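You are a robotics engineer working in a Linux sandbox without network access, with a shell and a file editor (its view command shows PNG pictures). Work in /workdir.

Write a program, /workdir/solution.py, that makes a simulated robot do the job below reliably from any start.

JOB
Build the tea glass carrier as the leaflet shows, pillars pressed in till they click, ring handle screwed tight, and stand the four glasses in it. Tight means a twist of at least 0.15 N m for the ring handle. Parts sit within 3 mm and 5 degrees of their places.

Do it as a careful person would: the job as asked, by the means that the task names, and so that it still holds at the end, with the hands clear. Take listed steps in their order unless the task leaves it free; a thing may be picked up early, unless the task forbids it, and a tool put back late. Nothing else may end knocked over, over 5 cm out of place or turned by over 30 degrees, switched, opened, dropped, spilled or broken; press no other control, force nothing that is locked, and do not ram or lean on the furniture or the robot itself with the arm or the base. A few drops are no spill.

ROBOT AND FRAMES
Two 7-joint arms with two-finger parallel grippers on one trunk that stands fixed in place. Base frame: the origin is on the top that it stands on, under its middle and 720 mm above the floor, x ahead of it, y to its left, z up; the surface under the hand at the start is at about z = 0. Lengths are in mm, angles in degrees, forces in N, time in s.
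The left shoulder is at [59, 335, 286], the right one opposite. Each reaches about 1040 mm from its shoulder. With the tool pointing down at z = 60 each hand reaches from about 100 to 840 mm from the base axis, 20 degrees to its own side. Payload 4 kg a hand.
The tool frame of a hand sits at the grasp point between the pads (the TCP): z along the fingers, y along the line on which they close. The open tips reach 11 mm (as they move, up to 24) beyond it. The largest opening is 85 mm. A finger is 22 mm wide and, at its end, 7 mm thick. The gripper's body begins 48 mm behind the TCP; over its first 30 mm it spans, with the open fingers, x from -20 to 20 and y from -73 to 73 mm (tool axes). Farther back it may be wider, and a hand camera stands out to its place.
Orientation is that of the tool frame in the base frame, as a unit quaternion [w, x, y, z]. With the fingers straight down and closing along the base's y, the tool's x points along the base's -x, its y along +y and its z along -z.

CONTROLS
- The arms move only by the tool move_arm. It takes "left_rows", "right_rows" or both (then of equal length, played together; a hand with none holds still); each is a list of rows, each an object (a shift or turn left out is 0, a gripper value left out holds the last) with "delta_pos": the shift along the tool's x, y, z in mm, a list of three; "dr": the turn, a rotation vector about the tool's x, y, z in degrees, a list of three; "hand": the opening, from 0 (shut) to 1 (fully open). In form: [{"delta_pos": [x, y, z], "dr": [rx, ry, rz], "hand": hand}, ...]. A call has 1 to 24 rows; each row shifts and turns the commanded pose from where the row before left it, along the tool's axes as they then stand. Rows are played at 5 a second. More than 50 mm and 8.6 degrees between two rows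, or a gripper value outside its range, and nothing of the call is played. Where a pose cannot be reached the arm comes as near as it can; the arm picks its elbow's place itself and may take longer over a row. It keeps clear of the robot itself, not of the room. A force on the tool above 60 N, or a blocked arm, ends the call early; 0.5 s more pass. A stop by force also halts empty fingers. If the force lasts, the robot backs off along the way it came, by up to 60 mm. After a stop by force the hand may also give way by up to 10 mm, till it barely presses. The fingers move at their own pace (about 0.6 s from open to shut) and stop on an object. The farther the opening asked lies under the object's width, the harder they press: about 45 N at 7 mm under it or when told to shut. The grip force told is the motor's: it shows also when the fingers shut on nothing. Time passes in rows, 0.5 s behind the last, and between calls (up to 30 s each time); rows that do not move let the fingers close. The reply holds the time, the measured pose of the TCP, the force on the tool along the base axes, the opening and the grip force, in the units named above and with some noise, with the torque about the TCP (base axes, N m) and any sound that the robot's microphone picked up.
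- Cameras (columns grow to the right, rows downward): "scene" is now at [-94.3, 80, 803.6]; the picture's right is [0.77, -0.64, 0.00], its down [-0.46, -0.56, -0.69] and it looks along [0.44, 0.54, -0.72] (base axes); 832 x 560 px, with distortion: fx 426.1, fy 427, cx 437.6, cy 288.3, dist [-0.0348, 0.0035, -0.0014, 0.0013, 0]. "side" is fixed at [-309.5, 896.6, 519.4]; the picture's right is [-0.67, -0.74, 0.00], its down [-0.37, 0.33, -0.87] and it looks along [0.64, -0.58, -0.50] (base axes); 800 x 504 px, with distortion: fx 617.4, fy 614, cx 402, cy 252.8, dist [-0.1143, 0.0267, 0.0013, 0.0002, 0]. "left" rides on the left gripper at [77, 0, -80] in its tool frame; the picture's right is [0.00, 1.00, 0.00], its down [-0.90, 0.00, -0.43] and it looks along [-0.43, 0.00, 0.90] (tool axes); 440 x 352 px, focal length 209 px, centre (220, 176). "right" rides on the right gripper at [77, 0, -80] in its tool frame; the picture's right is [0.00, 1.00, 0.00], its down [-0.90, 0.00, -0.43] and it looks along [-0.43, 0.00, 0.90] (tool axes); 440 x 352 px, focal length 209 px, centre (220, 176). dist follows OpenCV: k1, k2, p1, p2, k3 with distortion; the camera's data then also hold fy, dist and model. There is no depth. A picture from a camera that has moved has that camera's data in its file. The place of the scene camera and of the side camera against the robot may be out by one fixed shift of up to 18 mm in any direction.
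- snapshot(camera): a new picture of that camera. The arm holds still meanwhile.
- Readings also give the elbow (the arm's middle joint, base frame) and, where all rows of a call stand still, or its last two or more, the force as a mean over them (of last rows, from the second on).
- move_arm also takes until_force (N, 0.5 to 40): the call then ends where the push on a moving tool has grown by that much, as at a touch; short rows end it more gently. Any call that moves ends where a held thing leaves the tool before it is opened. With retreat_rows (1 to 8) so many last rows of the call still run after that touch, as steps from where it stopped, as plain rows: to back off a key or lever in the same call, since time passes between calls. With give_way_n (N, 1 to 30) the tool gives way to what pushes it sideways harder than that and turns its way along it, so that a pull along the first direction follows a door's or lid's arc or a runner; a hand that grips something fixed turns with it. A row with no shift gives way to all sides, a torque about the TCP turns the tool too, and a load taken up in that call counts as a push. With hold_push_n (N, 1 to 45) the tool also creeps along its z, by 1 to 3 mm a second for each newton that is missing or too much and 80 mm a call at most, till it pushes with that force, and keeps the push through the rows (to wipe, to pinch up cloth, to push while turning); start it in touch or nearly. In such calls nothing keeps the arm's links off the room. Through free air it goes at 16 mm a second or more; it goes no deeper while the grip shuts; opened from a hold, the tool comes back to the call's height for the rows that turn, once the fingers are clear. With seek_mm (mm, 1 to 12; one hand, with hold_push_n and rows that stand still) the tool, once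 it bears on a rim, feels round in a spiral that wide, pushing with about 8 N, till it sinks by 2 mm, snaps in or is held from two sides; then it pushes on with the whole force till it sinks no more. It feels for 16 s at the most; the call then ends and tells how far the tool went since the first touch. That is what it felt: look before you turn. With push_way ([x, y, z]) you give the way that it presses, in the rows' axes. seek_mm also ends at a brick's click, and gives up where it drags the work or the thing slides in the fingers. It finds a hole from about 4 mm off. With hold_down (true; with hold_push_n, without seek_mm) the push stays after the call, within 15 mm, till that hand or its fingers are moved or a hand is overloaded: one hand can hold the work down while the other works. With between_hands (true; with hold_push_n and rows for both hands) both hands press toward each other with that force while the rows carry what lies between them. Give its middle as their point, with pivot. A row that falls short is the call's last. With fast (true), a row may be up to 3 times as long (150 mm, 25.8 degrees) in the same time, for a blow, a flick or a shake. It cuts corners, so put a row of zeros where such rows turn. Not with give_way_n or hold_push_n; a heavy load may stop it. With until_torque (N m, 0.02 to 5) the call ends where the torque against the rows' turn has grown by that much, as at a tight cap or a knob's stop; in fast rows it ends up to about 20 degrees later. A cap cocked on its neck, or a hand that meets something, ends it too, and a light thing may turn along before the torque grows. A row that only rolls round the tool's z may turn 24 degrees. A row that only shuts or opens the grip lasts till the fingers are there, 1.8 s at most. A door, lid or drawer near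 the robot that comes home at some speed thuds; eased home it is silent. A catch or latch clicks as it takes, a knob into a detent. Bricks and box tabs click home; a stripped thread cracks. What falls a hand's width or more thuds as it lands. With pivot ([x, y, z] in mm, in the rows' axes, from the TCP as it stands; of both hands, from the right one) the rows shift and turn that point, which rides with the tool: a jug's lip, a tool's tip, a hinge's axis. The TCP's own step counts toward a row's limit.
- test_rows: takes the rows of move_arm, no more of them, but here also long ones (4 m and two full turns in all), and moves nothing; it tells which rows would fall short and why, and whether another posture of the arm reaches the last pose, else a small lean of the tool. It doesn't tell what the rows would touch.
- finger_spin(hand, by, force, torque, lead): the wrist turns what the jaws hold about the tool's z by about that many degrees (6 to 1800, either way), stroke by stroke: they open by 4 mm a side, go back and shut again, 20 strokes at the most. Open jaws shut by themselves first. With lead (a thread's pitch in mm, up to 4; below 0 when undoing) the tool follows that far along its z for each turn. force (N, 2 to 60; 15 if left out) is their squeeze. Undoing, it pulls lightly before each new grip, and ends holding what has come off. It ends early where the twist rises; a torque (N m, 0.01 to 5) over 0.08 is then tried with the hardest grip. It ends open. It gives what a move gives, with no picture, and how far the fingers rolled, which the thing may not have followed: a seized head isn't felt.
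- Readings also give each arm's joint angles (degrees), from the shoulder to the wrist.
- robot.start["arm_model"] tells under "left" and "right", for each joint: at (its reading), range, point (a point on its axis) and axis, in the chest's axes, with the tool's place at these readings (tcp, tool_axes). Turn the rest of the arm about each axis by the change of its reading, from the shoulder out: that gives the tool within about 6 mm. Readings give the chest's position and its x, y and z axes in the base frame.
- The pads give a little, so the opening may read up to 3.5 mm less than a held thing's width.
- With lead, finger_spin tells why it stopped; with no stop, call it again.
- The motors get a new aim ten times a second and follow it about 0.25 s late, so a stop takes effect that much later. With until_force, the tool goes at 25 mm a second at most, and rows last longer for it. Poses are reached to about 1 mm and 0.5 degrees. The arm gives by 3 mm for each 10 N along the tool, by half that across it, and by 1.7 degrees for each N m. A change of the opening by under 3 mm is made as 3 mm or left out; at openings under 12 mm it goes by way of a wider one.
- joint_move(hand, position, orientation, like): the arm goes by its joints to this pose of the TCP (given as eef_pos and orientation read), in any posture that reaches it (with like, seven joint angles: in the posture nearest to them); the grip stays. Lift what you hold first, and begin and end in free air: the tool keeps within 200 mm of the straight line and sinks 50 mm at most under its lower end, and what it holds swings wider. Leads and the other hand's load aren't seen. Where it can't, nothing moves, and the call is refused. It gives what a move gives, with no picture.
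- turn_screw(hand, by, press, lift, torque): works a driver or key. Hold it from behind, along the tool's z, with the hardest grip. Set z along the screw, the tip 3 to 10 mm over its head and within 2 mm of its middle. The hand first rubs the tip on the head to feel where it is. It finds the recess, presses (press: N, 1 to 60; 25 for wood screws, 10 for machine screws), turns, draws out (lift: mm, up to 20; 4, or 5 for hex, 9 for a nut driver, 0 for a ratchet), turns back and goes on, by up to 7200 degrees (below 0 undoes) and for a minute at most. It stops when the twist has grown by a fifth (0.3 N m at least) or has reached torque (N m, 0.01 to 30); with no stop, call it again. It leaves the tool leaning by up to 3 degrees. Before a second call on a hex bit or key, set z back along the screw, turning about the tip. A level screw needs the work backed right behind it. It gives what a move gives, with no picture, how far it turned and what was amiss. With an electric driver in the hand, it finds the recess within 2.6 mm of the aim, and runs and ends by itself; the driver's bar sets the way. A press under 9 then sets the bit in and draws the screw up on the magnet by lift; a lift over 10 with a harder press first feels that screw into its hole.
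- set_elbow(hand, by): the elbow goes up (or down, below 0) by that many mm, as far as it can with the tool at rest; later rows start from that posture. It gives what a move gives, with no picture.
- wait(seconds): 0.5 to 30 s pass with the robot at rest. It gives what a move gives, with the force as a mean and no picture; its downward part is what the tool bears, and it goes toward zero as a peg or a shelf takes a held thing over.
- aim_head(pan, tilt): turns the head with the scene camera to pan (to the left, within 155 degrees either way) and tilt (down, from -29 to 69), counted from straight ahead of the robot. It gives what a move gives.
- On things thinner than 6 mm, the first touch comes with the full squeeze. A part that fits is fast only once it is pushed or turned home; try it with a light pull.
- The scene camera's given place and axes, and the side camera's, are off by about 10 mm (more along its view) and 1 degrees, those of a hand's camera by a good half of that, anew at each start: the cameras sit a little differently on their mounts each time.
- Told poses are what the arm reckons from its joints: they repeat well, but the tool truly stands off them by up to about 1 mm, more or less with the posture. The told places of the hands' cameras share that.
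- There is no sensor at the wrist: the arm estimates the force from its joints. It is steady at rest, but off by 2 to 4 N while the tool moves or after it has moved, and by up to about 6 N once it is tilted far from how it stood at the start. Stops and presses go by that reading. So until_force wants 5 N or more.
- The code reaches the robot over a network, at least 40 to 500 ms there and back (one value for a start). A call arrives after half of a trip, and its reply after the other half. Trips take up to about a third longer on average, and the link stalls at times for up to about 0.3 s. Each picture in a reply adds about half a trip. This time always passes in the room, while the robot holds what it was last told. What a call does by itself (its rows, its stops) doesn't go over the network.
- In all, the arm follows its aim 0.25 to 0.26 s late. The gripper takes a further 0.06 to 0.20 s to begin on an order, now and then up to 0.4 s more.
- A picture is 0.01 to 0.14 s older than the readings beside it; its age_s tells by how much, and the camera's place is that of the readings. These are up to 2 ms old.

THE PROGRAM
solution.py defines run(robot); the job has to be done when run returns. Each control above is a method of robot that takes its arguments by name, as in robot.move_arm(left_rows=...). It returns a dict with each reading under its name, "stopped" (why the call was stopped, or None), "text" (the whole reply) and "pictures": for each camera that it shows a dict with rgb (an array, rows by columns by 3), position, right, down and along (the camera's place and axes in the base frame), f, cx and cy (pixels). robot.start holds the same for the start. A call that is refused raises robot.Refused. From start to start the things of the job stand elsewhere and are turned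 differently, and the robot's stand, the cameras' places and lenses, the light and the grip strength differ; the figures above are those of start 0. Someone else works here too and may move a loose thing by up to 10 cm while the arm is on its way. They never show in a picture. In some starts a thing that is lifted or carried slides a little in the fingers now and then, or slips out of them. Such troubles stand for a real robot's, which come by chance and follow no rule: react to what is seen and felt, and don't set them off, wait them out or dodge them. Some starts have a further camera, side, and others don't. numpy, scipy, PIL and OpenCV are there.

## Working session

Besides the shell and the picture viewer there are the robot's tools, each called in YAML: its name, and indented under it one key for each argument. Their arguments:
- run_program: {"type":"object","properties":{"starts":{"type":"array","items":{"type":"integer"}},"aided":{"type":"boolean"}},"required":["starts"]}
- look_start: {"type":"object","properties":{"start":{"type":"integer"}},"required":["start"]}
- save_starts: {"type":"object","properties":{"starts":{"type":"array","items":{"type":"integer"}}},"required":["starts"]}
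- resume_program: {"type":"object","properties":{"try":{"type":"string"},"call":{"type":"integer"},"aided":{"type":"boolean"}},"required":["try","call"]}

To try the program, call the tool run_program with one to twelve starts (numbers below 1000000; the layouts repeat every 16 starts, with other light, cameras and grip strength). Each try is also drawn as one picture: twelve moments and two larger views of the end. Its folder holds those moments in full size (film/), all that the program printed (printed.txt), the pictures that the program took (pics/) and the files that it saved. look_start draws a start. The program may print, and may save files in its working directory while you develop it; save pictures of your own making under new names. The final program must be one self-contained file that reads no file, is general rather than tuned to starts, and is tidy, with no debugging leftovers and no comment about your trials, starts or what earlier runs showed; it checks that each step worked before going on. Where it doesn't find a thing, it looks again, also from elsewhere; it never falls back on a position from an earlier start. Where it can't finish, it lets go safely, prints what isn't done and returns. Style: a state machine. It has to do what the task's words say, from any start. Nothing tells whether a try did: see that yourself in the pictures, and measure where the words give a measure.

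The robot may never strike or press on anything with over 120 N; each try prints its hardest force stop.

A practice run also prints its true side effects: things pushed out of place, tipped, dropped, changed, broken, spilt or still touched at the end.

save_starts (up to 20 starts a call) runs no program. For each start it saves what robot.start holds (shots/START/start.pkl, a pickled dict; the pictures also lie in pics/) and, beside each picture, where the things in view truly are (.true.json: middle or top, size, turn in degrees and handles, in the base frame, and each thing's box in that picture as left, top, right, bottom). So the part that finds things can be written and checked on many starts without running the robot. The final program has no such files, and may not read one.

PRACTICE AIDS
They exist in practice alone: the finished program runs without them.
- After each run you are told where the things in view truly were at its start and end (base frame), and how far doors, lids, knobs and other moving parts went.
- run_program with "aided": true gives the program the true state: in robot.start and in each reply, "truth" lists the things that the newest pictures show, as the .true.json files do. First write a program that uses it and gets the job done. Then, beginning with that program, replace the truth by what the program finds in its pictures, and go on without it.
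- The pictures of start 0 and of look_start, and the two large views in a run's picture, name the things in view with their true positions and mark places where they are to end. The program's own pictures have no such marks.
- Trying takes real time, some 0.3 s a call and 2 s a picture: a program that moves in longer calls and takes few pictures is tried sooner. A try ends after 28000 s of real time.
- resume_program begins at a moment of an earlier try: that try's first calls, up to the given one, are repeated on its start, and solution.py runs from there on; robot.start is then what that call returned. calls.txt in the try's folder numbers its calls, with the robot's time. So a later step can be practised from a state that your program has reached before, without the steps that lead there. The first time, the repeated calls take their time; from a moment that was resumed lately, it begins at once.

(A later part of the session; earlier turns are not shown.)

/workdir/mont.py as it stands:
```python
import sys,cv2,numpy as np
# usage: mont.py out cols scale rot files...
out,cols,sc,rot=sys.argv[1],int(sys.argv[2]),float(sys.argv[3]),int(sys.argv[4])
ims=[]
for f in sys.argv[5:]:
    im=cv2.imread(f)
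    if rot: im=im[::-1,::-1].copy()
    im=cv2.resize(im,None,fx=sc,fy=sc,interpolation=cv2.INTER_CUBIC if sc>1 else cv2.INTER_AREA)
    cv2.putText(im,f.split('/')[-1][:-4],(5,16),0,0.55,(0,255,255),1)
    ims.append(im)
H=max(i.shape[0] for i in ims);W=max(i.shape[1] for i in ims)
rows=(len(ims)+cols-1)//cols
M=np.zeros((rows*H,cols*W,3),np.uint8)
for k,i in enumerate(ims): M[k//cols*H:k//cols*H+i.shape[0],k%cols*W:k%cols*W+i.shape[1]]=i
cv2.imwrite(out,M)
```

```bash
cd /workdir; R=runs/004_start12; head -42 $R/printed.txt | cut -c1-420; python3 mont.py v/a.png 4 1 1 $R/h60.png $R/h30.png $R/h15.png $R/h0.png $R/h100.png;python3 mont.py v/b.png 3 1.4 1 $R/r1.png $R/r2.png $R/r3.png
```

```text
right [ 400. -200.  330.] [400.0, -200.3, 329.9] None []
['stopped', 'text', 't', 'left_eef_pos', 'left_orientation', 'left_wrist_force', 'left_moment', 'left_gripper_width', 'left_grip_force', 'left_joint angles', 'left_elbow', 'right_eef_pos', 'right_orientation', 'right_wrist_force', 'right_moment', 'right_gripper_width', 'right_grip_force', 'right_joint angles', 'right_elbow', "right joints allow a turn about the tool's z of", 'chest position', 'chest axes', 'head pan,
left [430. 225. 250.] [429.7, 224.2, 249.6] None []
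arrive 5.3 [429.7, 224.2, 249.6] [0.001, 0.0, 1.0, 0.002] [0.1, -0.8, -0.7] 85.2 None
   cam tool [429.117 224.315 249.616] [-0.041 -0.012 -0.018]
wait 7.2 [429.5, 224.7, 249.9] [0.0, 0.0, 1.0, 0.0] [0.1, -0.6, -0.8] 85.2 None
wait 8.6 [429.5, 224.7, 249.9] [0.0, 0.0, 1.0, 0.0] [0.2, -0.6, -0.8] 85.2 None
wait 10.0 [429.5, 224.7, 249.9] [0.0, 0.0, 1.0, 0.0] [0.2, -0.6, -0.8] 85.2 None
   cam tool [429.11  224.577 249.702] [-0.067 -0.004 -0.024]
zero 11.6 [429.5, 224.7, 249.9] [0.0, 0.0, 1.0, 0.0] [0.2, -0.7, -0.8] 85.2 None
zero 12.6 [429.5, 224.7, 249.9] [0.0, 0.0, 1.0, 0.0] [0.2, -0.6, -0.8] 85.2 None
zero 13.6 [429.5, 224.7, 249.9] [0.0, 0.0, 1.0, 0.0] [0.2, -0.7, -0.9] 85.2 None
   cam tool [429.11  224.577 249.702] [-0.067 -0.004 -0.024]
step 0.3 15.3 [429.5, 224.6, 249.9] [0.0, 0.001, 1.0, 0.0] [0.8, -1.4, 0.0] 85.2 None
step 0.3 16.3 [429.6, 224.7, 250.1] [0.001, 0.0, 1.0, -0.001] [0.7, -0.9, -0.1] 85.2 None
step 0.3 17.5 [429.4, 224.6, 249.8] [0.001, 0.001, 1.0, 0.0] [0.3, -0.7, -1.0] 85.2 None
step -0.3 18.7 [429.3, 224.5, 250.0] [0.0, 0.001, 1.0, 0.0] [0.3, -2.7, -0.5] 85.2 None
step -0.3 19.7 [429.6, 224.5, 249.9] [0.0, 0.0, 1.0, 0.0] [-0.1, -1.7, -0.4] 85.2 None
step -0.3 20.8 [429.6, 224.8, 249.8] [0.0, 0.0, 1.0, 0.0] [0.1, -1.1, -0.9] 85.2 None
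step 10 21.8 [419.6, 225.2, 249.6] [0.001, 0.0, 1.0, 0.0] [-1.6, -2.0, 0.6] 85.2 None
step -10 22.9 [429.8, 225.0, 250.3] [0.0, 0.0, 1.0, 0.0] [-0.7, -1.5, -1.1] 85.2 None
step 33.3333 24.0 [396.3, 224.5, 250.1] [0.002, 0.0, 1.0, -0.002] [-0.7, -1.2, 0.9] 85.2 None
step -33.3333 25.1 [430.0, 225.0, 250.1] [-0.001, 0.0, 1.0, 0.001] [0.4, -1.4, -0.5] 85.2 None
   cam tool [429.353 224.805 249.749] [-0.034  0.033 -0.035]
out 27.5 [429.6, 385.3, 250.3] [0.001, 0.0, 1.0, -0.001] [0.2, -2.0, 0.5] 85.2 None
back 29.3 [429.6, 224.6, 250.1] [0.001, 0.0, 1.0, 0.001] [0.4, -1.4, -0.7] 85.2 None
   cam tool [429.092 224.529 249.984] [-0.051  0.009  0.   ]
out 32.2 [429.8, 383.9, 250.0] [0.0, 0.0, 1.0, 0.0] [0.5, -1.0, 1.1] 85.2 None
back 34.6 [430.3, 225.4, 250.7] [0.001, 0.0, 1.0, -0.001] [0.2, -0.8, 0.3] 85.2 None
   cam tool [430.042 224.869 250.947] [-0.085 -0.032 -0.007]
{'stopped': None, 'text': 'left hand would fall short: row 2, 3, 4 (row 2: joint 4, 7 at its end (1 is at the shoulder); short by 93.0 mm and 0.0 degrees; no clear posture reaches the last pose from here; it does with the tool turned by [-21.0, 21.0, 0.0] degrees about the base axes)', 'left hand would fall short': 'row 2, 3, 4 (row 2: joint 4, 7 at its end (1 is at the shoulder); short by 93.0 mm and 0.0 degrees; no
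{'stopped': None, 'text': 'every row is in reach', 'every row is in reach': '', 'pictures': {}}
{'stopped': None, 'text': 'every row is in reach', 'every row is in reach': '', 'pictures': {}}
{'stopped': None, 'text': 'left hand would fall short: row 1, 2 (row 1: joint 6, 7 at its end (1 is at the shoulder); short by 1.0 mm and 117.0 degrees; another posture of the arm reaches the last pose)', 'left hand would fall short': 'row 1, 2 (row 1: joint 6, 7 at its end (1 is at the shoulder); short by 1.0 mm and 117.0 degrees; another posture of the arm reaches the last pose)', 'pictures': {}}
t: 38.8
left_eef_pos: [430.0, 224.6, 249.6]
left_orientation: [0.0, 0.341, 0.94, 0.002]
left_wrist_force: [-1.0, -1.4, 0.3]
left_moment: [0.13, -0.04, 0.03]
left_gripper_width: 85.2
left_grip_force: 0.0
left_joint angles: [53.9, 17.1, 49.4, 102.9, -13.9, 66.3, -140.3]
```

View /workdir/v/a.png

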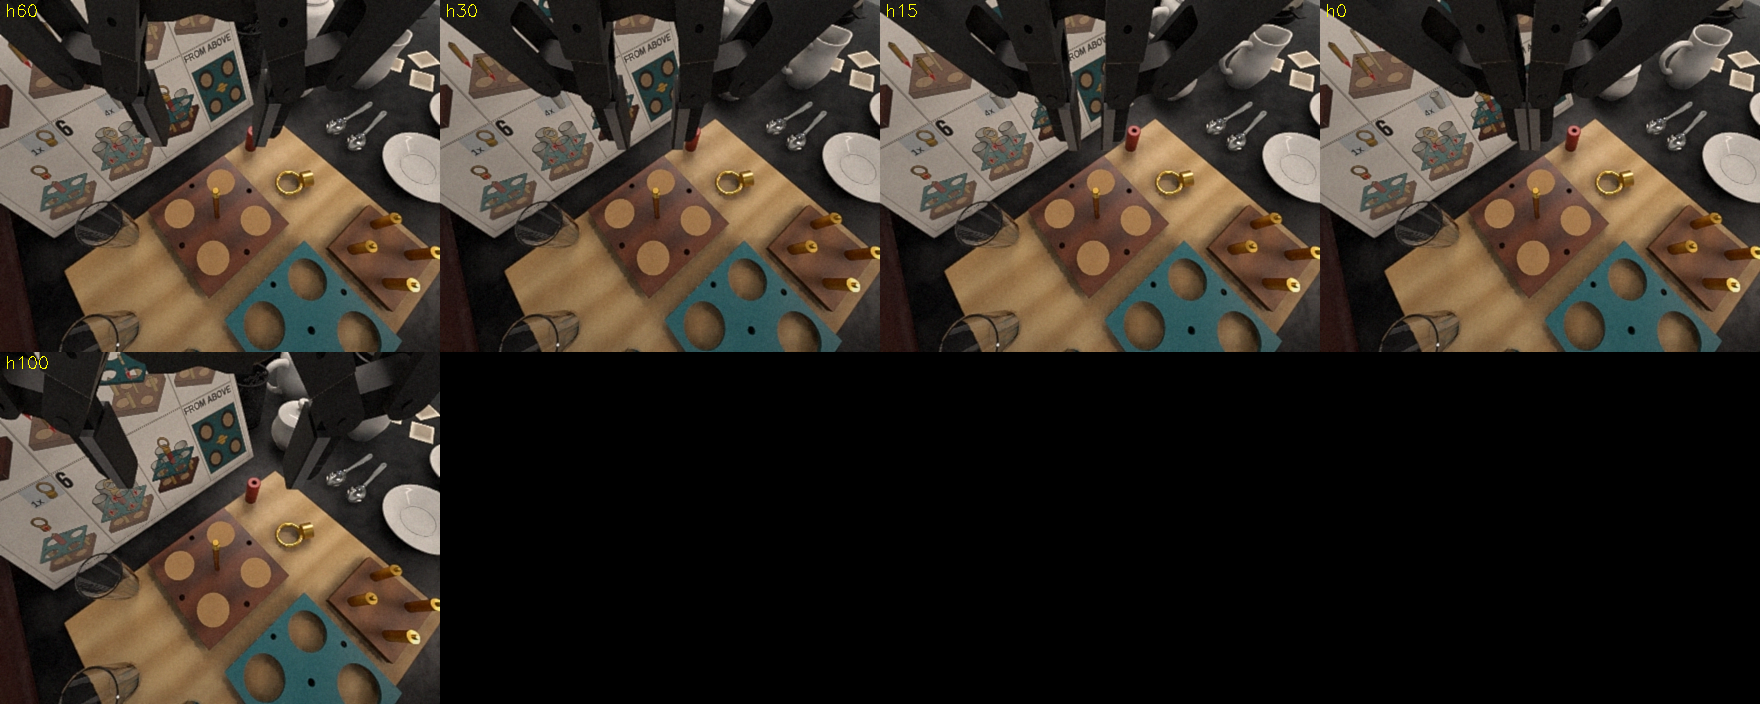

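View /workdir/v/b.png

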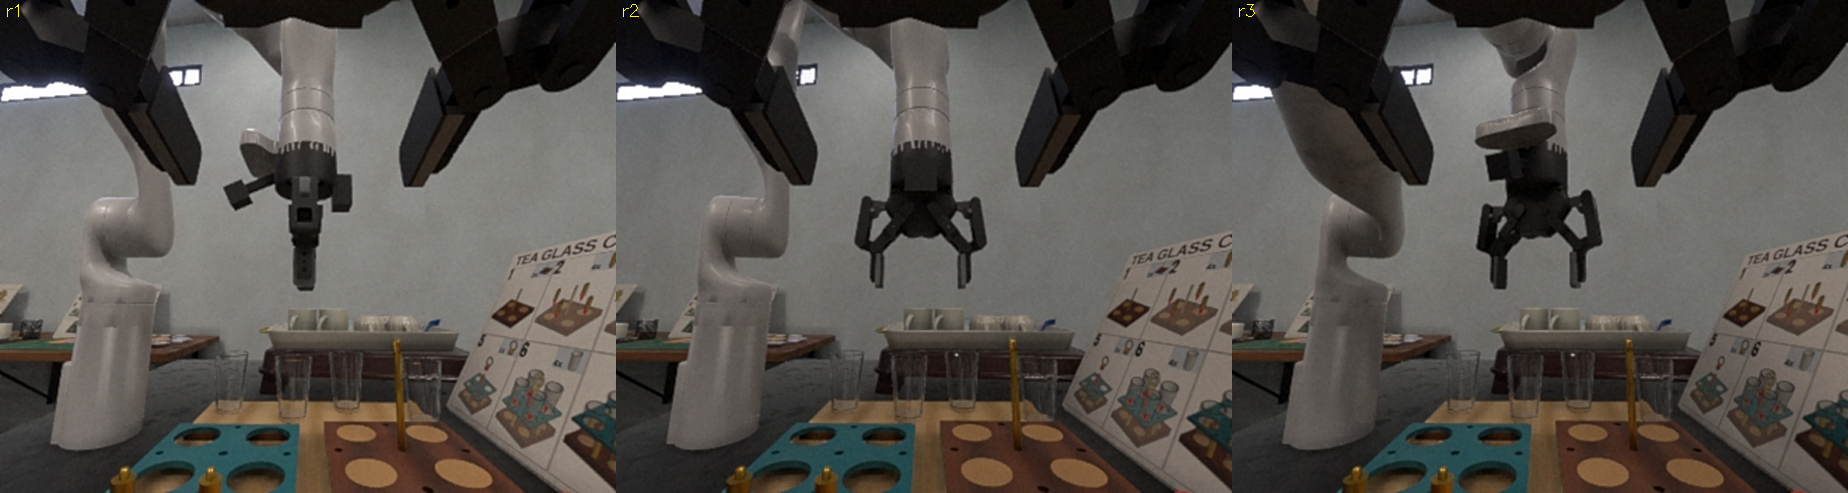

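```bash
cd /workdir; mkdir -p src; cat > meas.py <<'E'
import pickle,numpy as np,cv2
from scipy.spatial.transform import Rotation as Rot
from scipy.optimize import least_squares
np.set_printoptions(precision=2,suppress=True,linewidth=200)
def load(f): return list(pickle.load(open(f,'rb'))['pictures'].values())[0]
names=['002_start12/'+n for n in 'top base base2 plate pillars pillars2 ring glass leaf'.split()]+['004_start12/h60']
V=[load('runs/'+n+'.pkl') for n in names]
def cam(v,m):
    R=np.c_[v['right'],v['down'],v['along']];R=Rot.from_matrix(R).as_matrix()
    return R@Rot.from_rotvec(m[3:6],degrees=True).as_matrix(), v['position']+R@m[:3]
def proj(v,m,P):
    R,p=cam(v,m);c=(P-p)@R
    return c[:,:2]/c[:,2:]*v['f']*(1+m[6]/100)+[v['cx']-.5,v['cy']-.5]
th=np.linspace(0,2*np.pi,32,endpoint=False);C=np.c_[np.cos(th),np.sin(th),0*th]
def model(v,x):
    m=x[:7];bx,by,byaw,bz,pit,rd,hp,rh,px,py,pyaw,pz,ppit,pr,php,prh,prc=x[7:]
    out=[];R=Rot.from_euler('z',byaw,degrees=True).as_matrix()
    for a,b in [(1,1),(1,-1),(-1,1),(-1,-1)]: out.append((R@[a*pit,b*pit,0]+[bx,by,bz]+rd*C,'cork'))
    for a,b in [(1,0),(0,-1),(-1,0),(0,1)]: out.append((R@[a*hp,b*hp,0]+[bx,by,bz]+rh*C,'hole'))
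    R=Rot.from_euler('z',pyaw,degrees=True).as_matrix()
    for a,b in [(1,1),(1,-1),(-1,1),(-1,-1)]:
        P=R@[a*ppit,b*ppit,0]+[px,py,pz]+pr*C
        P[:,2]-=6*(((P-v['position'])*C).sum(1)>0)
        out.append((P,'teal'))
    for a,b in [(1,0),(0,-1),(-1,0),(0,1),(0,0)]: out.append((R@[a*php,b*php,0]+[px,py,pz]+(prh if a or b else prc)*C,'thole'))
    return out
x=np.r_[np.zeros(7),429,225,0,27,40,22,64,4,249,225,0,25,40,25,64,4,4.5]
def search(v,x,L):
    f=cv2.GaussianBlur(v['rgb'].astype(np.float32),(0,0),.6)
    I={'cork':f[...,1],'hole':-f.sum(2)/3,'teal':f[...,0]-f[...,2],'thole':-f[...,1]}
    U=[];N=[];W=[]
    for P,k in model(v,x):
        u=proj(v,x[:7],P);t=np.roll(u,-1,0)-np.roll(u,1,0);n=np.c_[t[:,1],-t[:,0]];n/=np.linalg.norm(n,axis=1)[:,None]
        n*=np.sign(((u-u.mean(0))*n).sum(1))[:,None]
        s=np.arange(-L-1,L+1.01,.25);g=(u[:,None]+s[None,:,None]*n[:,None]).astype(np.float32)
        pr=cv2.remap(I[k],g[...,0],g[...,1],cv2.INTER_CUBIC);d=pr[:,:-4]-pr[:,4:];j=d.argmax(1)
        ok=(d.max(1)>8)&(j>0)&(j<d.shape[1]-1)&(u[:,0]>5)&(u[:,0]<435)&(u[:,1]>5)&(u[:,1]<205)
        if L>3 and k in('hole','thole'): ok[:]=False
        U.append(u+n*s[j+2][:,None]);N.append(n);W.append(ok)
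    return np.vstack(U),np.vstack(N),np.hstack(W)
for L in [9,7,5,3,2,2,2]:
    M=[search(v,x,L) for v in V];x0=x.copy()
    def res(x):
        r=[]
        for v,(U,N,W) in zip(V,M):
            u=proj(v,x[:7],np.vstack([P for P,k in model(v,x)]));r.append(((u-U)*N).sum(1)[W])
        return np.r_[np.hstack(r),(x-x0)*(.3 if L>3 else .01),x[6]*FW]
    FW=100 if L>2 else .01
    s=least_squares(res,x,loss='cauchy',f_scale=.3 if L<4 else 1);x=s.x
    print(L,len(s.fun),np.median(abs(s.fun)),x[:7],x[7:15],x[15:])
pickle.dump(x,open('x12.pkl','wb'))
for n,v,(U,N,W) in zip(names,V,M):
    u=proj(v,x[:7],np.vstack([P for P,k in model(v,x)]));r=((u-U)*N).sum(1)
    W=W&(abs(r)<1)
    print(n,W.sum(),np.linalg.lstsq(N[W],r[W],rcond=None)[0],np.median(abs(r[W])))
E
time python3 meas.py
```

```text
9 1266 0.28533586412308354 [-8.24  0.45 -5.07  0.09  0.51 -0.22  0.  ] [429.01 223.86   0.04  29.17  40.06  21.91  64.     4.  ] [248.6  223.6    0.08  25.97  40.09  25.55  64.     4.     4.5 ]
7 1301 0.20760012282461807 [-7.83  0.53 -5.32  0.1   0.43 -0.17  0.  ] [428.96 223.85  -0.03  29.53  40.07  22.19  64.     4.  ] [248.71 223.81   0.01  26.07  40.03  25.77  64.     4.     4.5 ]
5 1299 0.24362299221993022 [-7.79  0.46 -5.34  0.09  0.41 -0.17  0.  ] [428.91 223.81  -0.03  29.54  40.06  22.18  64.     4.  ] [248.66 223.78   0.03  26.05  40.05  25.77  64.     4.     4.5 ]
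3 2539 0.19014559055370445 [-7.46  0.4  -5.38  0.11  0.35 -0.2   0.  ] [428.7  223.78  -0.02  29.49  40.05  22.19  64.03   4.03] [248.53 223.9    0.04  25.43  40.02  25.66  64.06   3.74   4.34]
2 2538 0.22962667655244534 [-7.47  0.53 -6.02  0.15  0.35 -0.21  0.28] [428.68 223.78  -0.    29.5   40.03  22.17  64.02   4.04] [248.48 223.9    0.04  25.51  40.03  25.64  64.08   3.74   4.35]
2 2540 0.24306351935599357 [-7.47  0.53 -5.97  0.15  0.34 -0.2   0.27] [428.66 223.77  -0.    29.48  40.03  22.17  64.02   4.05] [248.48 223.89   0.03  25.5   40.01  25.63  64.08   3.74   4.34]
2 2538 0.24225266956137353 [-7.46  0.49 -5.99  0.15  0.34 -0.2   0.28] [428.63 223.76  -0.    29.5   40.03  22.17  64.02   4.05] [248.45 223.88   0.03  25.49  40.02  25.64  64.08   3.74   4.34]
002_start12/top 348 [0.25 0.12] 0.24916803764797796
002_start12/base 287 [-0.02 -0.2 ] 0.2381023739301094
002_start12/base2 380 [-0.02  0.03] 0.2395591424759798
002_start12/plate 227 [0.04 0.01] 0.2438194882584098
002_start12/pillars 183 [ 0.01 -0.01] 0.24399104116675768
002_start12/pillars2 196 [-0.07 -0.08] 0.24049088072761457
002_start12/ring 48 [-0.14  0.12] 0.25450629510492706
002_start12/glass 253 [-0.1   0.07] 0.242174293033865
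002_start12/leaf 75 [-0.04  0.07] 0.020412477793852805
004_start12/h60 427 [0.01 0.01] 0.22715407387258996
real	0m4.815s
user	0m7.738s
sys	0m0.142s
```

```bash
cd /workdir; cat > explib.py <<'E'
import numpy as np, pickle
from scipy.spatial.transform import Rotation as Rot
from PIL import Image
np.set_printoptions(precision=2,suppress=True,linewidth=200)
def qR(q): return Rot.from_quat([q[1],q[2],q[3],q[0]]).as_matrix()
def down(yaw=0,pitch=0):
    R=np.diag([-1.,1,-1])
    return Rot.from_euler('z',yaw,degrees=True).as_matrix()@Rot.from_euler('y',-pitch,degrees=True).as_matrix()@R
STD=('t:','left_eef','left_ori','left_wrist','left_mom','left_grip','left_joint a','left_elbow','right_','chest','head','left joints allow','right joints allow')
class A:
    def __init__(s,r,h='left'):
        s.r=r; s.h=h; s.last=r.start; s.sync()
    def sync(s): s.p=np.array(s.last[s.h+'_eef_pos']);s.R=qR(s.last[s.h+'_orientation'])
    def rep(s,tag):
        o=s.last;h=s.h
        print(tag,'t',o['t'],o[h+'_eef_pos'],'F',o[h+'_wrist_force'],'M',o[h+'_moment'],'w',o[h+'_gripper_width'],o[h+'_grip_force'],'j7',o[h+'_joint angles'][6],o['stopped'],[l for l in o['text'].split('\n') if not l.startswith(STD)])
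    def go(s,p=None,R=None,hand=None,step=40,rstep=8,tag='go',**kw):
        p=s.p if p is None else np.array(p,float);R=s.R if R is None else R
        p0=s.p;R0=s.R
        rv=Rot.from_matrix(R0.T@R).as_rotvec(degrees=True)
        n=int(max(1,np.ceil(np.linalg.norm(p-p0)/step),np.ceil(np.linalg.norm(rv)/rstep)))
        rows=[];Rc=R0
        for i in range(n):
            row={'delta_pos':list(map(float,Rc.T@(p-p0)/n)),'dr':list(map(float,rv/n))}
            if hand is not None: row['hand']=hand/85
            rows.append(row);Rc=Rc@Rot.from_rotvec(rv/n,degrees=True).as_matrix()
        for i in range(0,n,24):
            s.last=s.r.move_arm(**{s.h+'_rows':rows[i:i+24]},**kw)
            if s.last['stopped']: break
        s.p=p;s.R=R
        if s.last['stopped'] or kw: s.p=np.array(s.last[s.h+'_eef_pos'])
        s.rep(tag)
    def rows(s,rows,tag='rows',**kw):
        s.last=s.r.move_arm(**{s.h+'_rows':rows},**kw); s.rep(tag)
    def grip(s,w): s.rows([{'hand':w/85}],'grip')
    def snap(s,name,c=None):
        c=c or s.h
        o=s.r.snapshot(camera=c); o['reading']=s.last
        pickle.dump(o,open(name+'.pkl','wb'))
        Image.fromarray(o['pictures'][c]['rgb']).save(name+'.png')
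        return o
    def truth(s,o,*names):
        for t in o.get('truth',[]):
            if t['name'] in names: print('    TRUTH',t['name'],t['centre'],t['yaw'],t['tilt'],t['foot_top_z'])
E
cat explib.py > solution.py; cat >> solution.py <<'E'
def run(robot):
    a=A(robot);b=A(robot,'right')
    b.go([400,-200,330],down())
    a.go([430,225,250],down(90))
    src=[(272,107),(272,52),(217,107),(217,52)]
    dst=[(493,225,180),(429,161,90),(365,225,0),(429,289,-90+360)]
    offs=[(0,0),(1,1),(-2,0),(0,3)]
    for i in range(4):
        x,y=src[i]
        a.go([x,y,170],down(90),hand=40)
        a.go([x,y,100]); a.go([x,y,66],step=20); a.grip(0); a.snap('p%d_a'%i)
        a.go([x,y,100],step=20); a.go([x,y,190])
        x,y,yaw=dst[i]
        if i==3: yaw=135+90
        if i==3: a.go(R=down(150))
        x+=offs[i][0];y+=offs[i][1]
        a.go([x,y,190],down(yaw)); a.go([x,y,90]); a.snap('p%d_b'%i)
        a.go([x,y,70],step=3,until_force=6,tag='touch')
        if i==0:
            a.rows([{}]*10,'push10',hold_push_n=10)
            a.rows([{}]*10,'push20',hold_push_n=20)
            a.rows([{}]*10,'push30',hold_push_n=30)
        else:
            a.rows([{}]*5,'seek',hold_push_n=30,seek_mm=5)
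        a.grip(30); a.p=np.array(a.last['left_eef_pos']);a.go(a.p+[0,0,40]); a.truth(a.snap('p%d_c'%i),'brass pillar','carrier base'); a.go([x,y,190])
        if i==3: a.go(R=down(150))
    a.go([430,225,250],down(0),hand=85)
    a.truth(a.snap('end'),'brass pillar','carrier base')
E
```

```text
(no output)
```

run_program:
  starts: [12]
  aided: true

```text
start 12: the program ran to its end; ended at 160 s after 72 calls; force stops 0; side effects: none; picture: runs/005_start12/film.png
truly, at the start (base frame, mm): teal hole plate middle [249.0, 225.0, 22.0], turned -90.0 degrees; red sleeve middle [494.0, 94.0, 34.0], turned -4.0 degrees; tea glass middle [211.0, 393.0, 52.0], turned 101.0 degrees; tea glass middle [312.0, 362.0, 52.0], turned -84.0 degrees; tea glass middle [396.0, 403.0, 52.0], turned 17.0 degrees; tea glass middle [497.0, 344.0, 52.0], turned -170.0 degrees; brass pillar middle [217.0, 107.0, 41.0], turned -90.0 degrees; brass pillar middle [217.0, 52.0, 41.0], turned -90.0 degrees; brass pillar middle [272.0, 107.0, 41.0], turned -90.0 degrees; brass pillar middle [272.0, 52.0, 41.0], turned -90.0 degrees; ring handle middle [397.0, 91.0, 18.0], turned 149.0 degrees; mug middle [383.0, 575.0, 124.0], turned -128.0 degrees; mug middle [314.0, 582.0, 124.0], turned -114.0 degrees; tea cup middle [473.0, 581.0, 116.0], turned -97.0 degrees; tea cup middle [547.0, 573.0, 116.0], turned -92.0 degrees; serving tray middle [450.0, 650.0, 100.0], turned -90.0 degrees
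truly, at the end (base frame, mm): teal hole plate middle [256.0, 225.0, 22.0], turned -91.0 degrees; red sleeve middle [494.0, 94.0, 34.0], turned -4.0 degrees; tea glass middle [211.0, 393.0, 52.0], turned 101.0 degrees; tea glass middle [312.0, 362.0, 52.0], turned -84.0 degrees; tea glass middle [396.0, 403.0, 52.0], turned 17.0 degrees; tea glass middle [502.0, 340.0, 52.0], turned -164.0 degrees; brass pillar middle [217.0, 107.0, 41.0], turned -90.0 degrees; brass pillar middle [217.0, 52.0, 41.0], turned -90.0 degrees; brass pillar middle [272.0, 107.0, 41.0], turned -90.0 degrees; brass pillar middle [272.0, 52.0, 41.0], turned -90.0 degrees; ring handle middle [397.0, 91.0, 18.0], turned 149.0 degrees; pale parts board middle [342.0, 225.0, 11.0], turned -90.0 degrees; carrier base middle [429.0, 225.0, 73.0], turned -90.0 degrees; milk jug middle [480.0, -200.0, 50.0], turned 60.0 degrees; sugar bowl lid middle [550.0, -75.0, 76.0], turned -90.0 degrees; teapot lid middle [651.0, -213.0, 110.0], turned 70.0 degrees
f reach, approached as far as the arm can: row 1 (row 1: the arm would meet the robot's body; short by 30.0 mm and 0.0 degrees)"]
go t 128.3 [197.9, 197.2, 175.3] F [0.4, -0.6, -0.4] M [0.05, 0.19, -0.06] w 0.0 33.6 j7 -175.7 None ["left hand out of reach, approached as far as the arm can: row 2 (row 2: the arm would meet the robot's body; short by 0.0 mm and 8.0 degrees)"]
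go t 129.7 [225.4, 154.5, 175.3] F [-1.4, -1.5, 0.4] M [0.11, -0.13, 0.03] w 0.0 33.8 j7 -175.4 None ['left hand out of reach, approached as far as the arm can: row 2 (row 2: joint 6, 7 at its end (1 is at the shoulder); short by 13.0 mm and 3.0 degrees)']
go t 131.2 [226.4, 153.4, 75.1] F [0.4, -1.1, 1.1] M [0.16, 0.13, 0.1] w 0.0 34.0 j7 -175.3 None []
touch t 134.3 [226.1, 153.8, 55.8] F [-1.1, -1.0, -0.3] M [0.02, -0.18, 0.21] w 0.0 33.5 j7 -175.1 None []
seek t 147.2 [227.6, 155.2, 52.4] F [-1.6, -2.6, -0.8] M [0.3, -0.19, 0.15] w 0.0 34.1 j7 -174.8 None ['left_mean force: [-1.59, -2.54, -0.8]', 'left hand out of reach, approached as far as the arm can: row 2, 3, 4, 5 (row 2: joint 4, 6, 7 at its end (1 is at the shoulder); short by 0.0 mm and 0.0 degrees)']
grip t 148.8 [227.6, 155.1, 52.4] F [-2.0, -2.1, -0.3] M [0.29, -0.11, 0.1] w 29.9 0.1 j7 -175.3 None ['left_mean force: [-1.88, -2.2, -0.4]']
go t 150.0 [226.4, 154.9, 92.1] F [-0.1, -1.0, -0.5] M [0.07, 0.01, -0.02] w 29.9 0.1 j7 -174.8 None []
    TRUTH brass pillar [217.0, 107.0, 41.0] -90.0 0 [12.0, 69.0]
    TRUTH brass pillar [217.0, 52.0, 41.0] -90.0 0 [12.0, 69.0]
    TRUTH brass pillar [272.0, 107.0, 41.0] -90.0 0 [12.0, 69.0]
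    TRUTH brass pillar [272.0, 52.0, 41.0] -90.0 0 [12.0, 69.0]
    TRUTH carrier base [429.0, 225.0, 73.0] -90.0 0 [9.0, 136.0]
go t 151.7 [220.2, 149.9, 94.9] F [-0.7, -0.6, 0.5] M [0.22, 0.04, 0.05] w 29.9 0.1 j7 -175.5 None ['left hand out of reach, approached as far as the arm can: row 1 (row 1: joint 6, 7 at its end (1 is at the shoulder); short by 29.0 mm and 0.0 degrees)']
go t 154.7 [220.1, 149.7, 95.1] F [1.1, -1.6, -1.1] M [0.2, 0.19, 0.13] w 29.9 0.1 j7 -114.5 None []
go t 159.3 [206.7, 215.7, 154.7] F [0.0, -1.8, 0.7] M [0.13, 0.02, -0.13] w 85.2 0.0 j7 7.8 None []
    TRUTH brass pillar [217.0, 107.0, 41.0] -90.0 0 [12.0, 69.0]
    TRUTH brass pillar [217.0, 52.0, 41.0] -90.0 0 [12.0, 69.0]
    TRUTH brass pillar [272.0, 107.0, 41.0] -90.0 0 [12.0, 69.0]
    TRUTH brass pillar [272.0, 52.0, 41.0] -90.0 0 [12.0, 69.0]
    TRUTH carrier base [429.0, 225.0, 73.0] -90.0 0 [9.0, 136.0]
```

```bash
cd /workdir; R=$(ls -d runs/* | tail -1); echo $R; cut -c1-330 $R/printed.txt | grep -v "^go.*None \[\]$"
```

```text
runs/005_start12
go t 6.9 [421.2, 308.7, 270.0] F [-1.1, -1.3, 0.8] M [0.13, -0.07, 0.11] w 85.2 0.0 j7 -175.4 None ['left hand out of reach, approached as far as the arm can: row 9 (row 9: joint 6, 7 at its end (1 is at the shoulder); short by 3.0 mm and 1.0 degrees)']
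go t 9.6 [265.7, 270.6, 204.2] F [-0.5, -1.0, 0.9] M [0.16, 0.06, 0.01] w 39.6 0.1 j7 -164.1 None ["left hand out of reach, approached as far as the arm can: row 5 (row 5: the arm would meet the robot's body; short by 4.0 mm and 0.0 degrees)"]
go t 12.3 [266.2, 270.7, 107.8] F [1.1, -1.3, 0.7] M [0.13, 0.35, 0.33] w 39.6 0.1 j7 -159.4 None ['left hand out of reach, approached as far as the arm can: row 2 (row 2: joint 4 at its end (1 is at the shoulder); short by 8.0 mm and 0.0 degrees)']
grip t 13.7 [266.1, 270.6, 107.9] F [1.1, -1.3, 0.7] M [0.13, 0.35, 0.34] w 0.0 34.6 j7 -159.3 None ['left_mean force: [1.09, -1.3, 0.7]']
go t 18.5 [309.1, 274.8, 232.2] F [-1.4, -1.9, -0.5] M [0.09, -0.2, 0.08] w 0.0 33.6 j7 -175.5 None ['left hand out of reach, approached as far as the arm can: row 3 (row 3: joint 6, 7 at its end (1 is at the shoulder); short by 20.0 mm and 7.0 degrees)']
touch t 22.8 [308.6, 274.5, 111.7] F [-1.1, 0.4, 0.6] M [-0.12, -0.21, 0.19] w 0.0 33.8 j7 -175.1 None []
push10 t 25.6 [309.2, 274.3, 83.6] F [-0.5, -1.8, 0.2] M [0.22, 0.02, 0.27] w 0.0 33.8 j7 -174.9 None ['left_mean force: [-0.38, -1.13, 0.26]']
push20 t 28.4 [309.4, 274.1, 48.6] F [-4.1, -1.6, 19.8] M [0.28, 0.14, 0.4] w 0.0 31.7 j7 -175.6 None ['left_mean force: [-1.34, -1.53, 7.11]']
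push30 t 31.3 [309.5, 274.0, 48.6] F [-6.6, -1.4, 31.1] M [0.36, 0.17, 0.42] w 0.0 31.7 j7 -175.8 None ['left_mean force: [-6.26, -1.36, 29.45]']
grip t 33.3 [309.6, 274.1, 48.6] F [0.0, -1.9, -0.4] M [0.13, 0.06, 0.13] w 29.9 0.0 j7 -175.9 None ['left_mean force: [-0.04, -2.02, 0.42]']
    TRUTH brass pillar [217.0, 107.0, 41.0] -90.0 0 [12.0, 69.0]
    TRUTH brass pillar [217.0, 52.0, 41.0] -90.0 0 [12.0, 69.0]
    TRUTH brass pillar [272.0, 107.0, 41.0] -90.0 0 [12.0, 69.0]
    TRUTH brass pillar [272.0, 52.0, 41.0] -90.0 0 [12.0, 69.0]
    TRUTH carrier base [429.0, 225.0, 73.0] -90.0 0 [9.0, 136.0]
go t 36.3 [295.6, 247.7, 95.7] F [-0.3, -0.7, 0.9] M [0.1, 0.09, 0.08] w 29.9 0.1 j7 -175.7 None ['left hand out of reach, approached as far as the arm can: row 2 (row 2: joint 6, 7 at its end (1 is at the shoulder); short by 37.0 mm and 0.0 degrees)']
go t 37.6 [278.6, 277.6, 92.7] F [0.2, -2.7, 1.1] M [0.36, -0.07, 0.03] w 40.0 0.1 j7 -158.1 None ['left hand out of reach, approached as far as the arm can: row 2 (row 2: joint 4 at its end (1 is at the shoulder); short by 12.0 mm and 4.0 degrees)']
go t 38.7 [278.5, 277.5, 91.4] F [-0.6, -1.5, 1.3] M [0.22, -0.01, 0.06] w 40.0 0.0 j7 -157.2 None ['left hand out of reach, approached as far as the arm can: row 1 (row 1: joint 4 at its end (1 is at the shoulder); short by 34.0 mm and 0.0 degrees)']
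go t 39.8 [278.8, 277.5, 90.7] F [0.2, -2.2, 1.0] M [0.24, 0.1, 0.11] w 40.0 0.0 j7 -155.9 None ['left hand out of reach, approached as far as the arm can: row 1 (row 1: joint 4 at its end (1 is at the shoulder); short by 16.0 mm and 0.0 degrees)']
grip t 41.3 [278.7, 277.5, 90.6] F [0.2, -2.1, 1.1] M [0.23, 0.1, 0.1] w 0.0 33.6 j7 -155.9 None ['left_mean force: [0.23, -2.15, 1.09]']
go t 46.6 [438.2, 323.1, 214.4] F [0.6, -1.3, 0.5] M [-0.07, 0.08, 0.16] w 0.0 33.9 j7 -175.4 None ['left hand out of reach, approached as far as the arm can: row 5 (row 5: joint 6, 7 at its end (1 is at the shoulder); short by 27.0 mm and 0.0 degrees)']
touch t 50.8 [438.4, 322.5, 94.1] F [-0.3, -0.6, -0.4] M [-0.02, 0.03, 0.19] w 0.0 33.7 j7 -175.3 None []
seek t 72.3 [439.3, 322.8, 32.6] F [3.4, 0.2, 6.9] M [0.29, 0.07, 0.08] w 0.0 33.5 j7 -176.0 None ['left_mean force: [-0.05, -0.79, 6.54]', 'left hand out of reach, approached as far as the arm can: row 5 (row 5: joint 6, 7 at its end (1 is at the shoulder); short by 0.0 mm and 0.0 degrees)', 'the left tool went since the first 
grip t 74.3 [437.4, 321.1, 32.5] F [0.5, -2.1, 1.2] M [0.26, 0.25, -0.01] w 29.9 0.1 j7 -175.4 None ['left_mean force: [0.82, -1.95, 1.12]']
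    TRUTH brass pillar [217.0, 107.0, 41.0] -90.0 0 [12.0, 69.0]
    TRUTH brass pillar [217.0, 52.0, 41.0] -90.0 0 [12.0, 69.0]
    TRUTH brass pillar [272.0, 107.0, 41.0] -90.0 0 [12.0, 69.0]
    TRUTH brass pillar [272.0, 52.0, 41.0] -90.0 0 [12.0, 69.0]
    TRUTH carrier base [429.0, 225.0, 73.0] -90.0 0 [9.0, 136.0]
go t 77.2 [423.4, 292.1, 95.7] F [1.2, 0.3, 0.9] M [-0.05, 0.34, -0.04] w 29.9 0.0 j7 -175.6 None ['left hand out of reach, approached as far as the arm can: row 2 (row 2: joint 6, 7 at its end (1 is at the shoulder); short by 38.0 mm and 0.0 degrees)']
go t 78.9 [289.6, 304.4, 82.4] F [-0.6, -2.1, 0.8] M [0.36, -0.03, 0.15] w 40.0 0.1 j7 -155.8 None ['left hand out of reach, approached as far as the arm can: row 4 (row 4: joint 4 at its end (1 is at the shoulder); short by 12.0 mm and 0.0 degrees)']
go t 80.4 [290.2, 304.5, 79.2] F [0.5, -0.2, 0.7] M [-0.04, 0.05, 0.31] w 40.0 0.0 j7 -149.9 None ['left hand out of reach, approached as far as the arm can: row 1 (row 1: joint 4 at its end (1 is at the shoulder); short by 32.0 mm and 0.0 degrees)']
go t 81.5 [290.4, 304.2, 76.1] F [0.1, -0.9, 0.7] M [0.13, 0.17, 0.08] w 40.0 0.0 j7 -146.1 None ['left hand out of reach, approached as far as the arm can: row 1 (row 1: joint 4, 6 at its end (1 is at the shoulder); short by 14.0 mm and 0.0 degrees)']
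grip t 82.9 [290.3, 304.3, 76.0] F [0.0, -0.8, 0.8] M [0.12, 0.16, 0.08] w 0.0 33.5 j7 -146.1 None ['left_mean force: [-0.01, -0.84, 0.77]']
touch t 93.8 [467.8, 365.4, 80.3] F [-0.3, -2.1, 0.3] M [0.23, 0.02, 0.11] w 0.0 33.3 j7 -90.7 None []
seek t 111.3 [464.1, 367.3, 77.7] F [-0.1, -0.7, 8.8] M [0.03, 0.07, 0.02] w 0.0 34.0 j7 -90.1 None ['left_mean force: [-1.58, -0.5, 8.36]', 'the left tool went since the first touch: [-4.0, 2.0, -1.3]']
grip t 113.2 [463.9, 367.3, 77.4] F [0.9, -1.8, 0.0] M [0.25, 0.12, 0.11] w 29.9 0.1 j7 -90.0 None ['left_mean force: [0.9, -1.83, 0.05]']
    TRUTH brass pillar [217.0, 107.0, 41.0] -90.0 0 [12.0, 69.0]
    TRUTH brass pillar [217.0, 52.0, 41.0] -90.0 0 [12.0, 69.0]
    TRUTH brass pillar [272.0, 107.0, 41.0] -90.0 0 [12.0, 69.0]
    TRUTH brass pillar [272.0, 52.0, 41.0] -90.0 0 [12.0, 69.0]
    TRUTH carrier base [429.0, 225.0, 73.0] -90.0 0 [9.0, 136.0]
go t 120.2 [197.0, 197.6, 173.9] F [0.5, -1.4, 1.3] M [0.3, 0.19, 0.11] w 40.0 0.0 j7 -169.9 None ["left hand out of reach, approached as far as the arm can: row 8 (row 8: the arm would meet the robot's body; short by 9.0 mm and 4.0 degrees)"]
go t 121.3 [196.9, 196.9, 142.4] F [1.1, 0.6, 1.2] M [-0.11, 0.17, 0.11] w 40.0 0.0 j7 -163.8 None ["left hand out of reach, approached as far as the arm can: row 1 (row 1: the arm would meet the robot's body; short by 3.0 mm and 0.0 degrees)"]
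go t 122.4 [197.5, 197.4, 141.3] F [0.0, 0.4, 0.2] M [-0.17, 0.11, 0.09] w 40.0 0.2 j7 -161.9 None ['left hand out of reach, approached as far as the arm can: row 1 (row 1: joint 4 at its end (1 is at the shoulder); short by 16.0 mm and 0.0 degrees)']
grip t 123.8 [198.3, 196.3, 140.8] F [-0.8, 0.9, 0.2] M [-0.21, -0.04, -0.03] w 0.0 33.3 j7 -162.1 None ['left_mean force: [-0.68, 0.8, 0.25]']
go t 127.0 [197.9, 197.2, 175.3] F [0.4, -0.4, -1.2] M [-0.01, 0.1, -0.08] w 0.0 33.6 j7 -170.7 None ["left hand out of reach, approached as far as the arm can: row 1 (row 1: the arm would meet the robot's body; short by 30.0 mm and 0.0 degrees)"]
go t 128.3 [197.9, 197.2, 175.3] F [0.4, -0.6, -0.4] M [0.05, 0.19, -0.06] w 0.0 33.6 j7 -175.7 None ["left hand out of reach, approached as far as the arm can: row 2 (row 2: the arm would meet the robot's body; short by 0.0 mm and 8.0 degrees)"]
go t 129.7 [225.4, 154.5, 175.3] F [-1.4, -1.5, 0.4] M [0.11, -0.13, 0.03] w 0.0 33.8 j7 -175.4 None ['left hand out of reach, approached as far as the arm can: row 2 (row 2: joint 6, 7 at its end (1 is at the shoulder); short by 13.0 mm and 3.0 degrees)']
touch t 134.3 [226.1, 153.8, 55.8] F [-1.1, -1.0, -0.3] M [0.02, -0.18, 0.21] w 0.0 33.5 j7 -175.1 None []
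seek t 147.2 [227.6, 155.2, 52.4] F [-1.6, -2.6, -0.8] M [0.3, -0.19, 0.15] w 0.0 34.1 j7 -174.8 None ['left_mean force: [-1.59, -2.54, -0.8]', 'left hand out of reach, approached as far as the arm can: row 2, 3, 4, 5 (row 2: joint 4, 6, 7 at its end (1 is at the shoulder); short by 0.0 mm and 0.0 degrees)']
grip t 148.8 [227.6, 155.1, 52.4] F [-2.0, -2.1, -0.3] M [0.29, -0.11, 0.1] w 29.9 0.1 j7 -175.3 None ['left_mean force: [-1.88, -2.2, -0.4]']
    TRUTH brass pillar [217.0, 107.0, 41.0] -90.0 0 [12.0, 69.0]
    TRUTH brass pillar [217.0, 52.0, 41.0] -90.0 0 [12.0, 69.0]
    TRUTH brass pillar [272.0, 107.0, 41.0] -90.0 0 [12.0, 69.0]
    TRUTH brass pillar [272.0, 52.0, 41.0] -90.0 0 [12.0, 69.0]
    TRUTH carrier base [429.0, 225.0, 73.0] -90.0 0 [9.0, 136.0]
go t 151.7 [220.2, 149.9, 94.9] F [-0.7, -0.6, 0.5] M [0.22, 0.04, 0.05] w 29.9 0.1 j7 -175.5 None ['left hand out of reach, approached as far as the arm can: row 1 (row 1: joint 6, 7 at its end (1 is at the shoulder); short by 29.0 mm and 0.0 degrees)']
    TRUTH brass pillar [217.0, 107.0, 41.0] -90.0 0 [12.0, 69.0]
    TRUTH brass pillar [217.0, 52.0, 41.0] -90.0 0 [12.0, 69.0]
    TRUTH brass pillar [272.0, 107.0, 41.0] -90.0 0 [12.0, 69.0]
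    TRUTH brass pillar [272.0, 52.0, 41.0] -90.0 0 [12.0, 69.0]
    TRUTH carrier base [429.0, 225.0, 73.0] -90.0 0 [9.0, 136.0]
```

```bash
cd /workdir; python3 - <<'E'
import pickle,numpy as np,cv2
out=[]
for n in ['r1','r2','r3']:
    v=pickle.load(open(f'runs/004_start12/{n}.pkl','rb'))['pictures']['right']
    R=np.c_[v['right'],v['down'],v['along']]
    xs=np.arange(-120,120,.5);zs=np.arange(260,-30,-.5)
    X,Z=np.meshgrid(xs,zs);P=np.stack([330+X,225+0*X,200+Z],-1)
    c=(P-v['position'])@R;u=(c[...,:2]/c[...,2:]*v['f']+[219.5,175.5]).astype(np.float32)
    im=cv2.remap(v['rgb'],u[...,0],u[...,1],cv2.INTER_CUBIC)
    im=(255*(im/255.)**.6).astype(np.uint8)
    for x in range(-100,101,20): cv2.line(im,(2*(x+120),0),(2*(x+120),600),(0,255,0) if x==0 else (90,140,90),1)
    for z in range(-20,260,20): cv2.line(im,(0,2*(260-z)),(480,2*(260-z)),(0,255,0) if z==0 else (90,140,90),1);cv2.putText(im,str(z),(0,2*(260-z)),0,.4,(255,255,0))
    out.append(im)
cv2.imwrite('v/a.png',np.hstack(out)[...,::-1])
E
```

```text
(no output)
```

View /workdir/v/a.png

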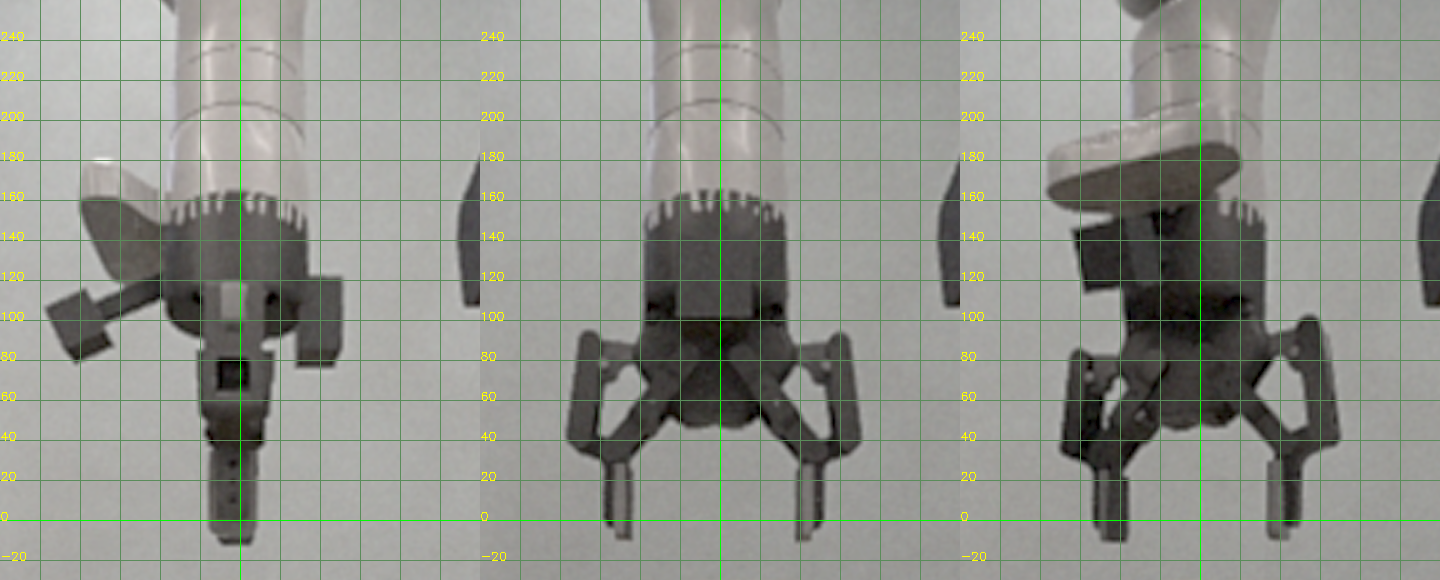

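```bash
cd /workdir; cat > explib.py <<'E'
import numpy as np, pickle
from scipy.spatial.transform import Rotation as Rot
from PIL import Image
np.set_printoptions(precision=2,suppress=True,linewidth=200)
DOWN=np.diag([-1.,1,-1])
def rv(*v): return Rot.from_rotvec(v,degrees=True).as_matrix()
def qR(q): return Rot.from_quat([q[1],q[2],q[3],q[0]]).as_matrix()
def orient(a): return rv(a[0],a[1],0)@rv(0,0,a[2])@DOWN
def angles(R):
    z=R[:,2];ax=np.cross([0,0,-1],z);n=np.linalg.norm(ax);l=ax/max(n,1e-9)*np.degrees(np.arctan2(n,-z[2]))
    Y=rv(*l).T@R@DOWN
    return np.array([l[0],l[1],np.degrees(np.arctan2(Y[1,0],Y[0,0]))])
def down(yaw=0,pitch=0): return rv(0,0,yaw)@rv(0,-pitch,0)@DOWN
STD=('t:','left_eef','left_ori','left_wrist','left_mom','left_grip','left_joint a','left_elbow','right_e','right_o','right_w','right_m','right_g','right_j','chest','head','left joints allow','right joints allow','left_mean')
class A:
    def __init__(s,r,h='left'):
        s.r=r; s.h=h; s.last=r.start if 'left_eef_pos' in r.start else r.wait(seconds=.5); s.S=np.array([60,330 if h=='left' else -330]); s.sync()
    def j7(s,p,R,yaw):
        w=(p-310*R[:,2])[:2]-s.S
        return np.degrees(np.arctan2(w[1],w[0]))-180-yaw
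    def unwrap(s,p,R,j=0):
        a=angles(R);a[2]+=360*np.round((s.j7(p,R,a[2])-j)/360);return a
    def sync(s):
        s.p=np.array(s.last[s.h+'_eef_pos']);s.R=qR(s.last[s.h+'_orientation']);s.a=s.unwrap(s.p,s.R,s.last[s.h+'_joint angles'][6])
    def rep(s,tag):
        o=s.last;h=s.h;ex=[l for l in o['text'].split('\n') if not l.startswith(STD)]
        if tag!='go' or ex or o['stopped']: print(tag,o['t'],o[h+'_eef_pos'],'F',o[h+'_wrist_force'],'M',o[h+'_moment'],'w',o[h+'_gripper_width'],o[h+'_grip_force'],'j7',o[h+'_joint angles'][6],o['stopped'] or '',ex or '')
        if 'out of reach' in o['text']: raise SystemExit
    def go(s,p=None,R=None,hand=None,step=40,rstep=8,tag='go',j=0,**kw):
        p=s.p if p is None else np.array(p,float)
        a=s.a if R is None else s.unwrap(p,R,j);R=orient(a)
        n=int(max(1,np.ceil(np.linalg.norm(p-s.p)/step),np.ceil(np.linalg.norm(a-s.a)/rstep)))
        rows=[];Rc=s.R
        for i in range(1,n+1):
            Rn=orient(s.a+(a-s.a)*i/n)
            row={'delta_pos':list(map(float,Rc.T@(p-s.p)/n)),'dr':list(map(float,Rot.from_matrix(Rc.T@Rn).as_rotvec(degrees=True)))}
            if hand is not None: row['hand']=hand/85
            rows.append(row);Rc=Rn
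        for i in range(0,n,24):
            s.last=s.r.move_arm(**{s.h+'_rows':rows[i:i+24]},**kw)
            if s.last['stopped']: break
        s.p=p;s.R=R;s.a=a
        if s.last['stopped'] or kw: s.sync()
        s.rep(tag)
    def rows(s,rows,tag='rows',**kw):
        s.last=s.r.move_arm(**{s.h+'_rows':rows},**kw); s.rep(tag)
    def grip(s,w): s.rows([{'hand':w/85}],'grip')
    def up(s,dz,**kw): s.sync(); s.go(s.p+[0,0,dz],**kw)
    def snap(s,name,c=None):
        c=c or s.h
        o=s.r.snapshot(camera=c); o['reading']=s.last
        pickle.dump(o,open(name+'.pkl','wb'))
        Image.fromarray(o['pictures'][c]['rgb']).save(name+'.png')
        return o
    def truth(s,o,*names):
        for t in o.get('truth',[]):
            if t['name'] in names: print('    TRUTH',t['name'],t['centre'],t['yaw'],t['tilt'],t['foot_top_z'])
E
cat explib.py > solution.py; cat >> solution.py <<'E'
def run(robot):
    a=A(robot);b=A(robot,'right')
    b.go([400,-200,330],down())
    a.go([430,225,280],down(-180))
    src=[(272,107),(272,52),(217,107),(217,52)]
    dst=[(493,225,180),(429,161,90),(365,225,180),(429,289,-90)]
    offs=[(0,0),(1,1),(-2,0),(0,3)]
    for i in range(4):
        x,y=src[i]
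        a.go([x,y,190],down(180),hand=40)
        a.go([x,y,100]); a.go([x,y,67],step=20); a.grip(0); a.snap('p%d_a'%i)
        a.go([x,y,100],step=20); a.go([x,y,190])
        x,y,yaw=dst[i]
        x+=offs[i][0];y+=offs[i][1]
        a.go([x,y,190],down(yaw)); a.go([x,y,92]); a.snap('p%d_b'%i)
        a.go([x,y,70],step=3,until_force=6,tag='touch')
        if i==0:
            a.rows([{}]*10,'push10',hold_push_n=10)
            a.rows([{}]*10,'push20',hold_push_n=20)
            a.rows([{}]*10,'push30',hold_push_n=30)
        else:
            a.rows([{}]*5,'seek',hold_push_n=30,seek_mm=5)
        a.grip(30); a.up(40); a.truth(a.snap('p%d_c'%i),'brass pillar','carrier base'); a.go([x,y,190])
    a.go([430,225,250],down(180),hand=85)
    a.truth(a.snap('end'),'brass pillar','carrier base')
E
```

```text
(no output)
```

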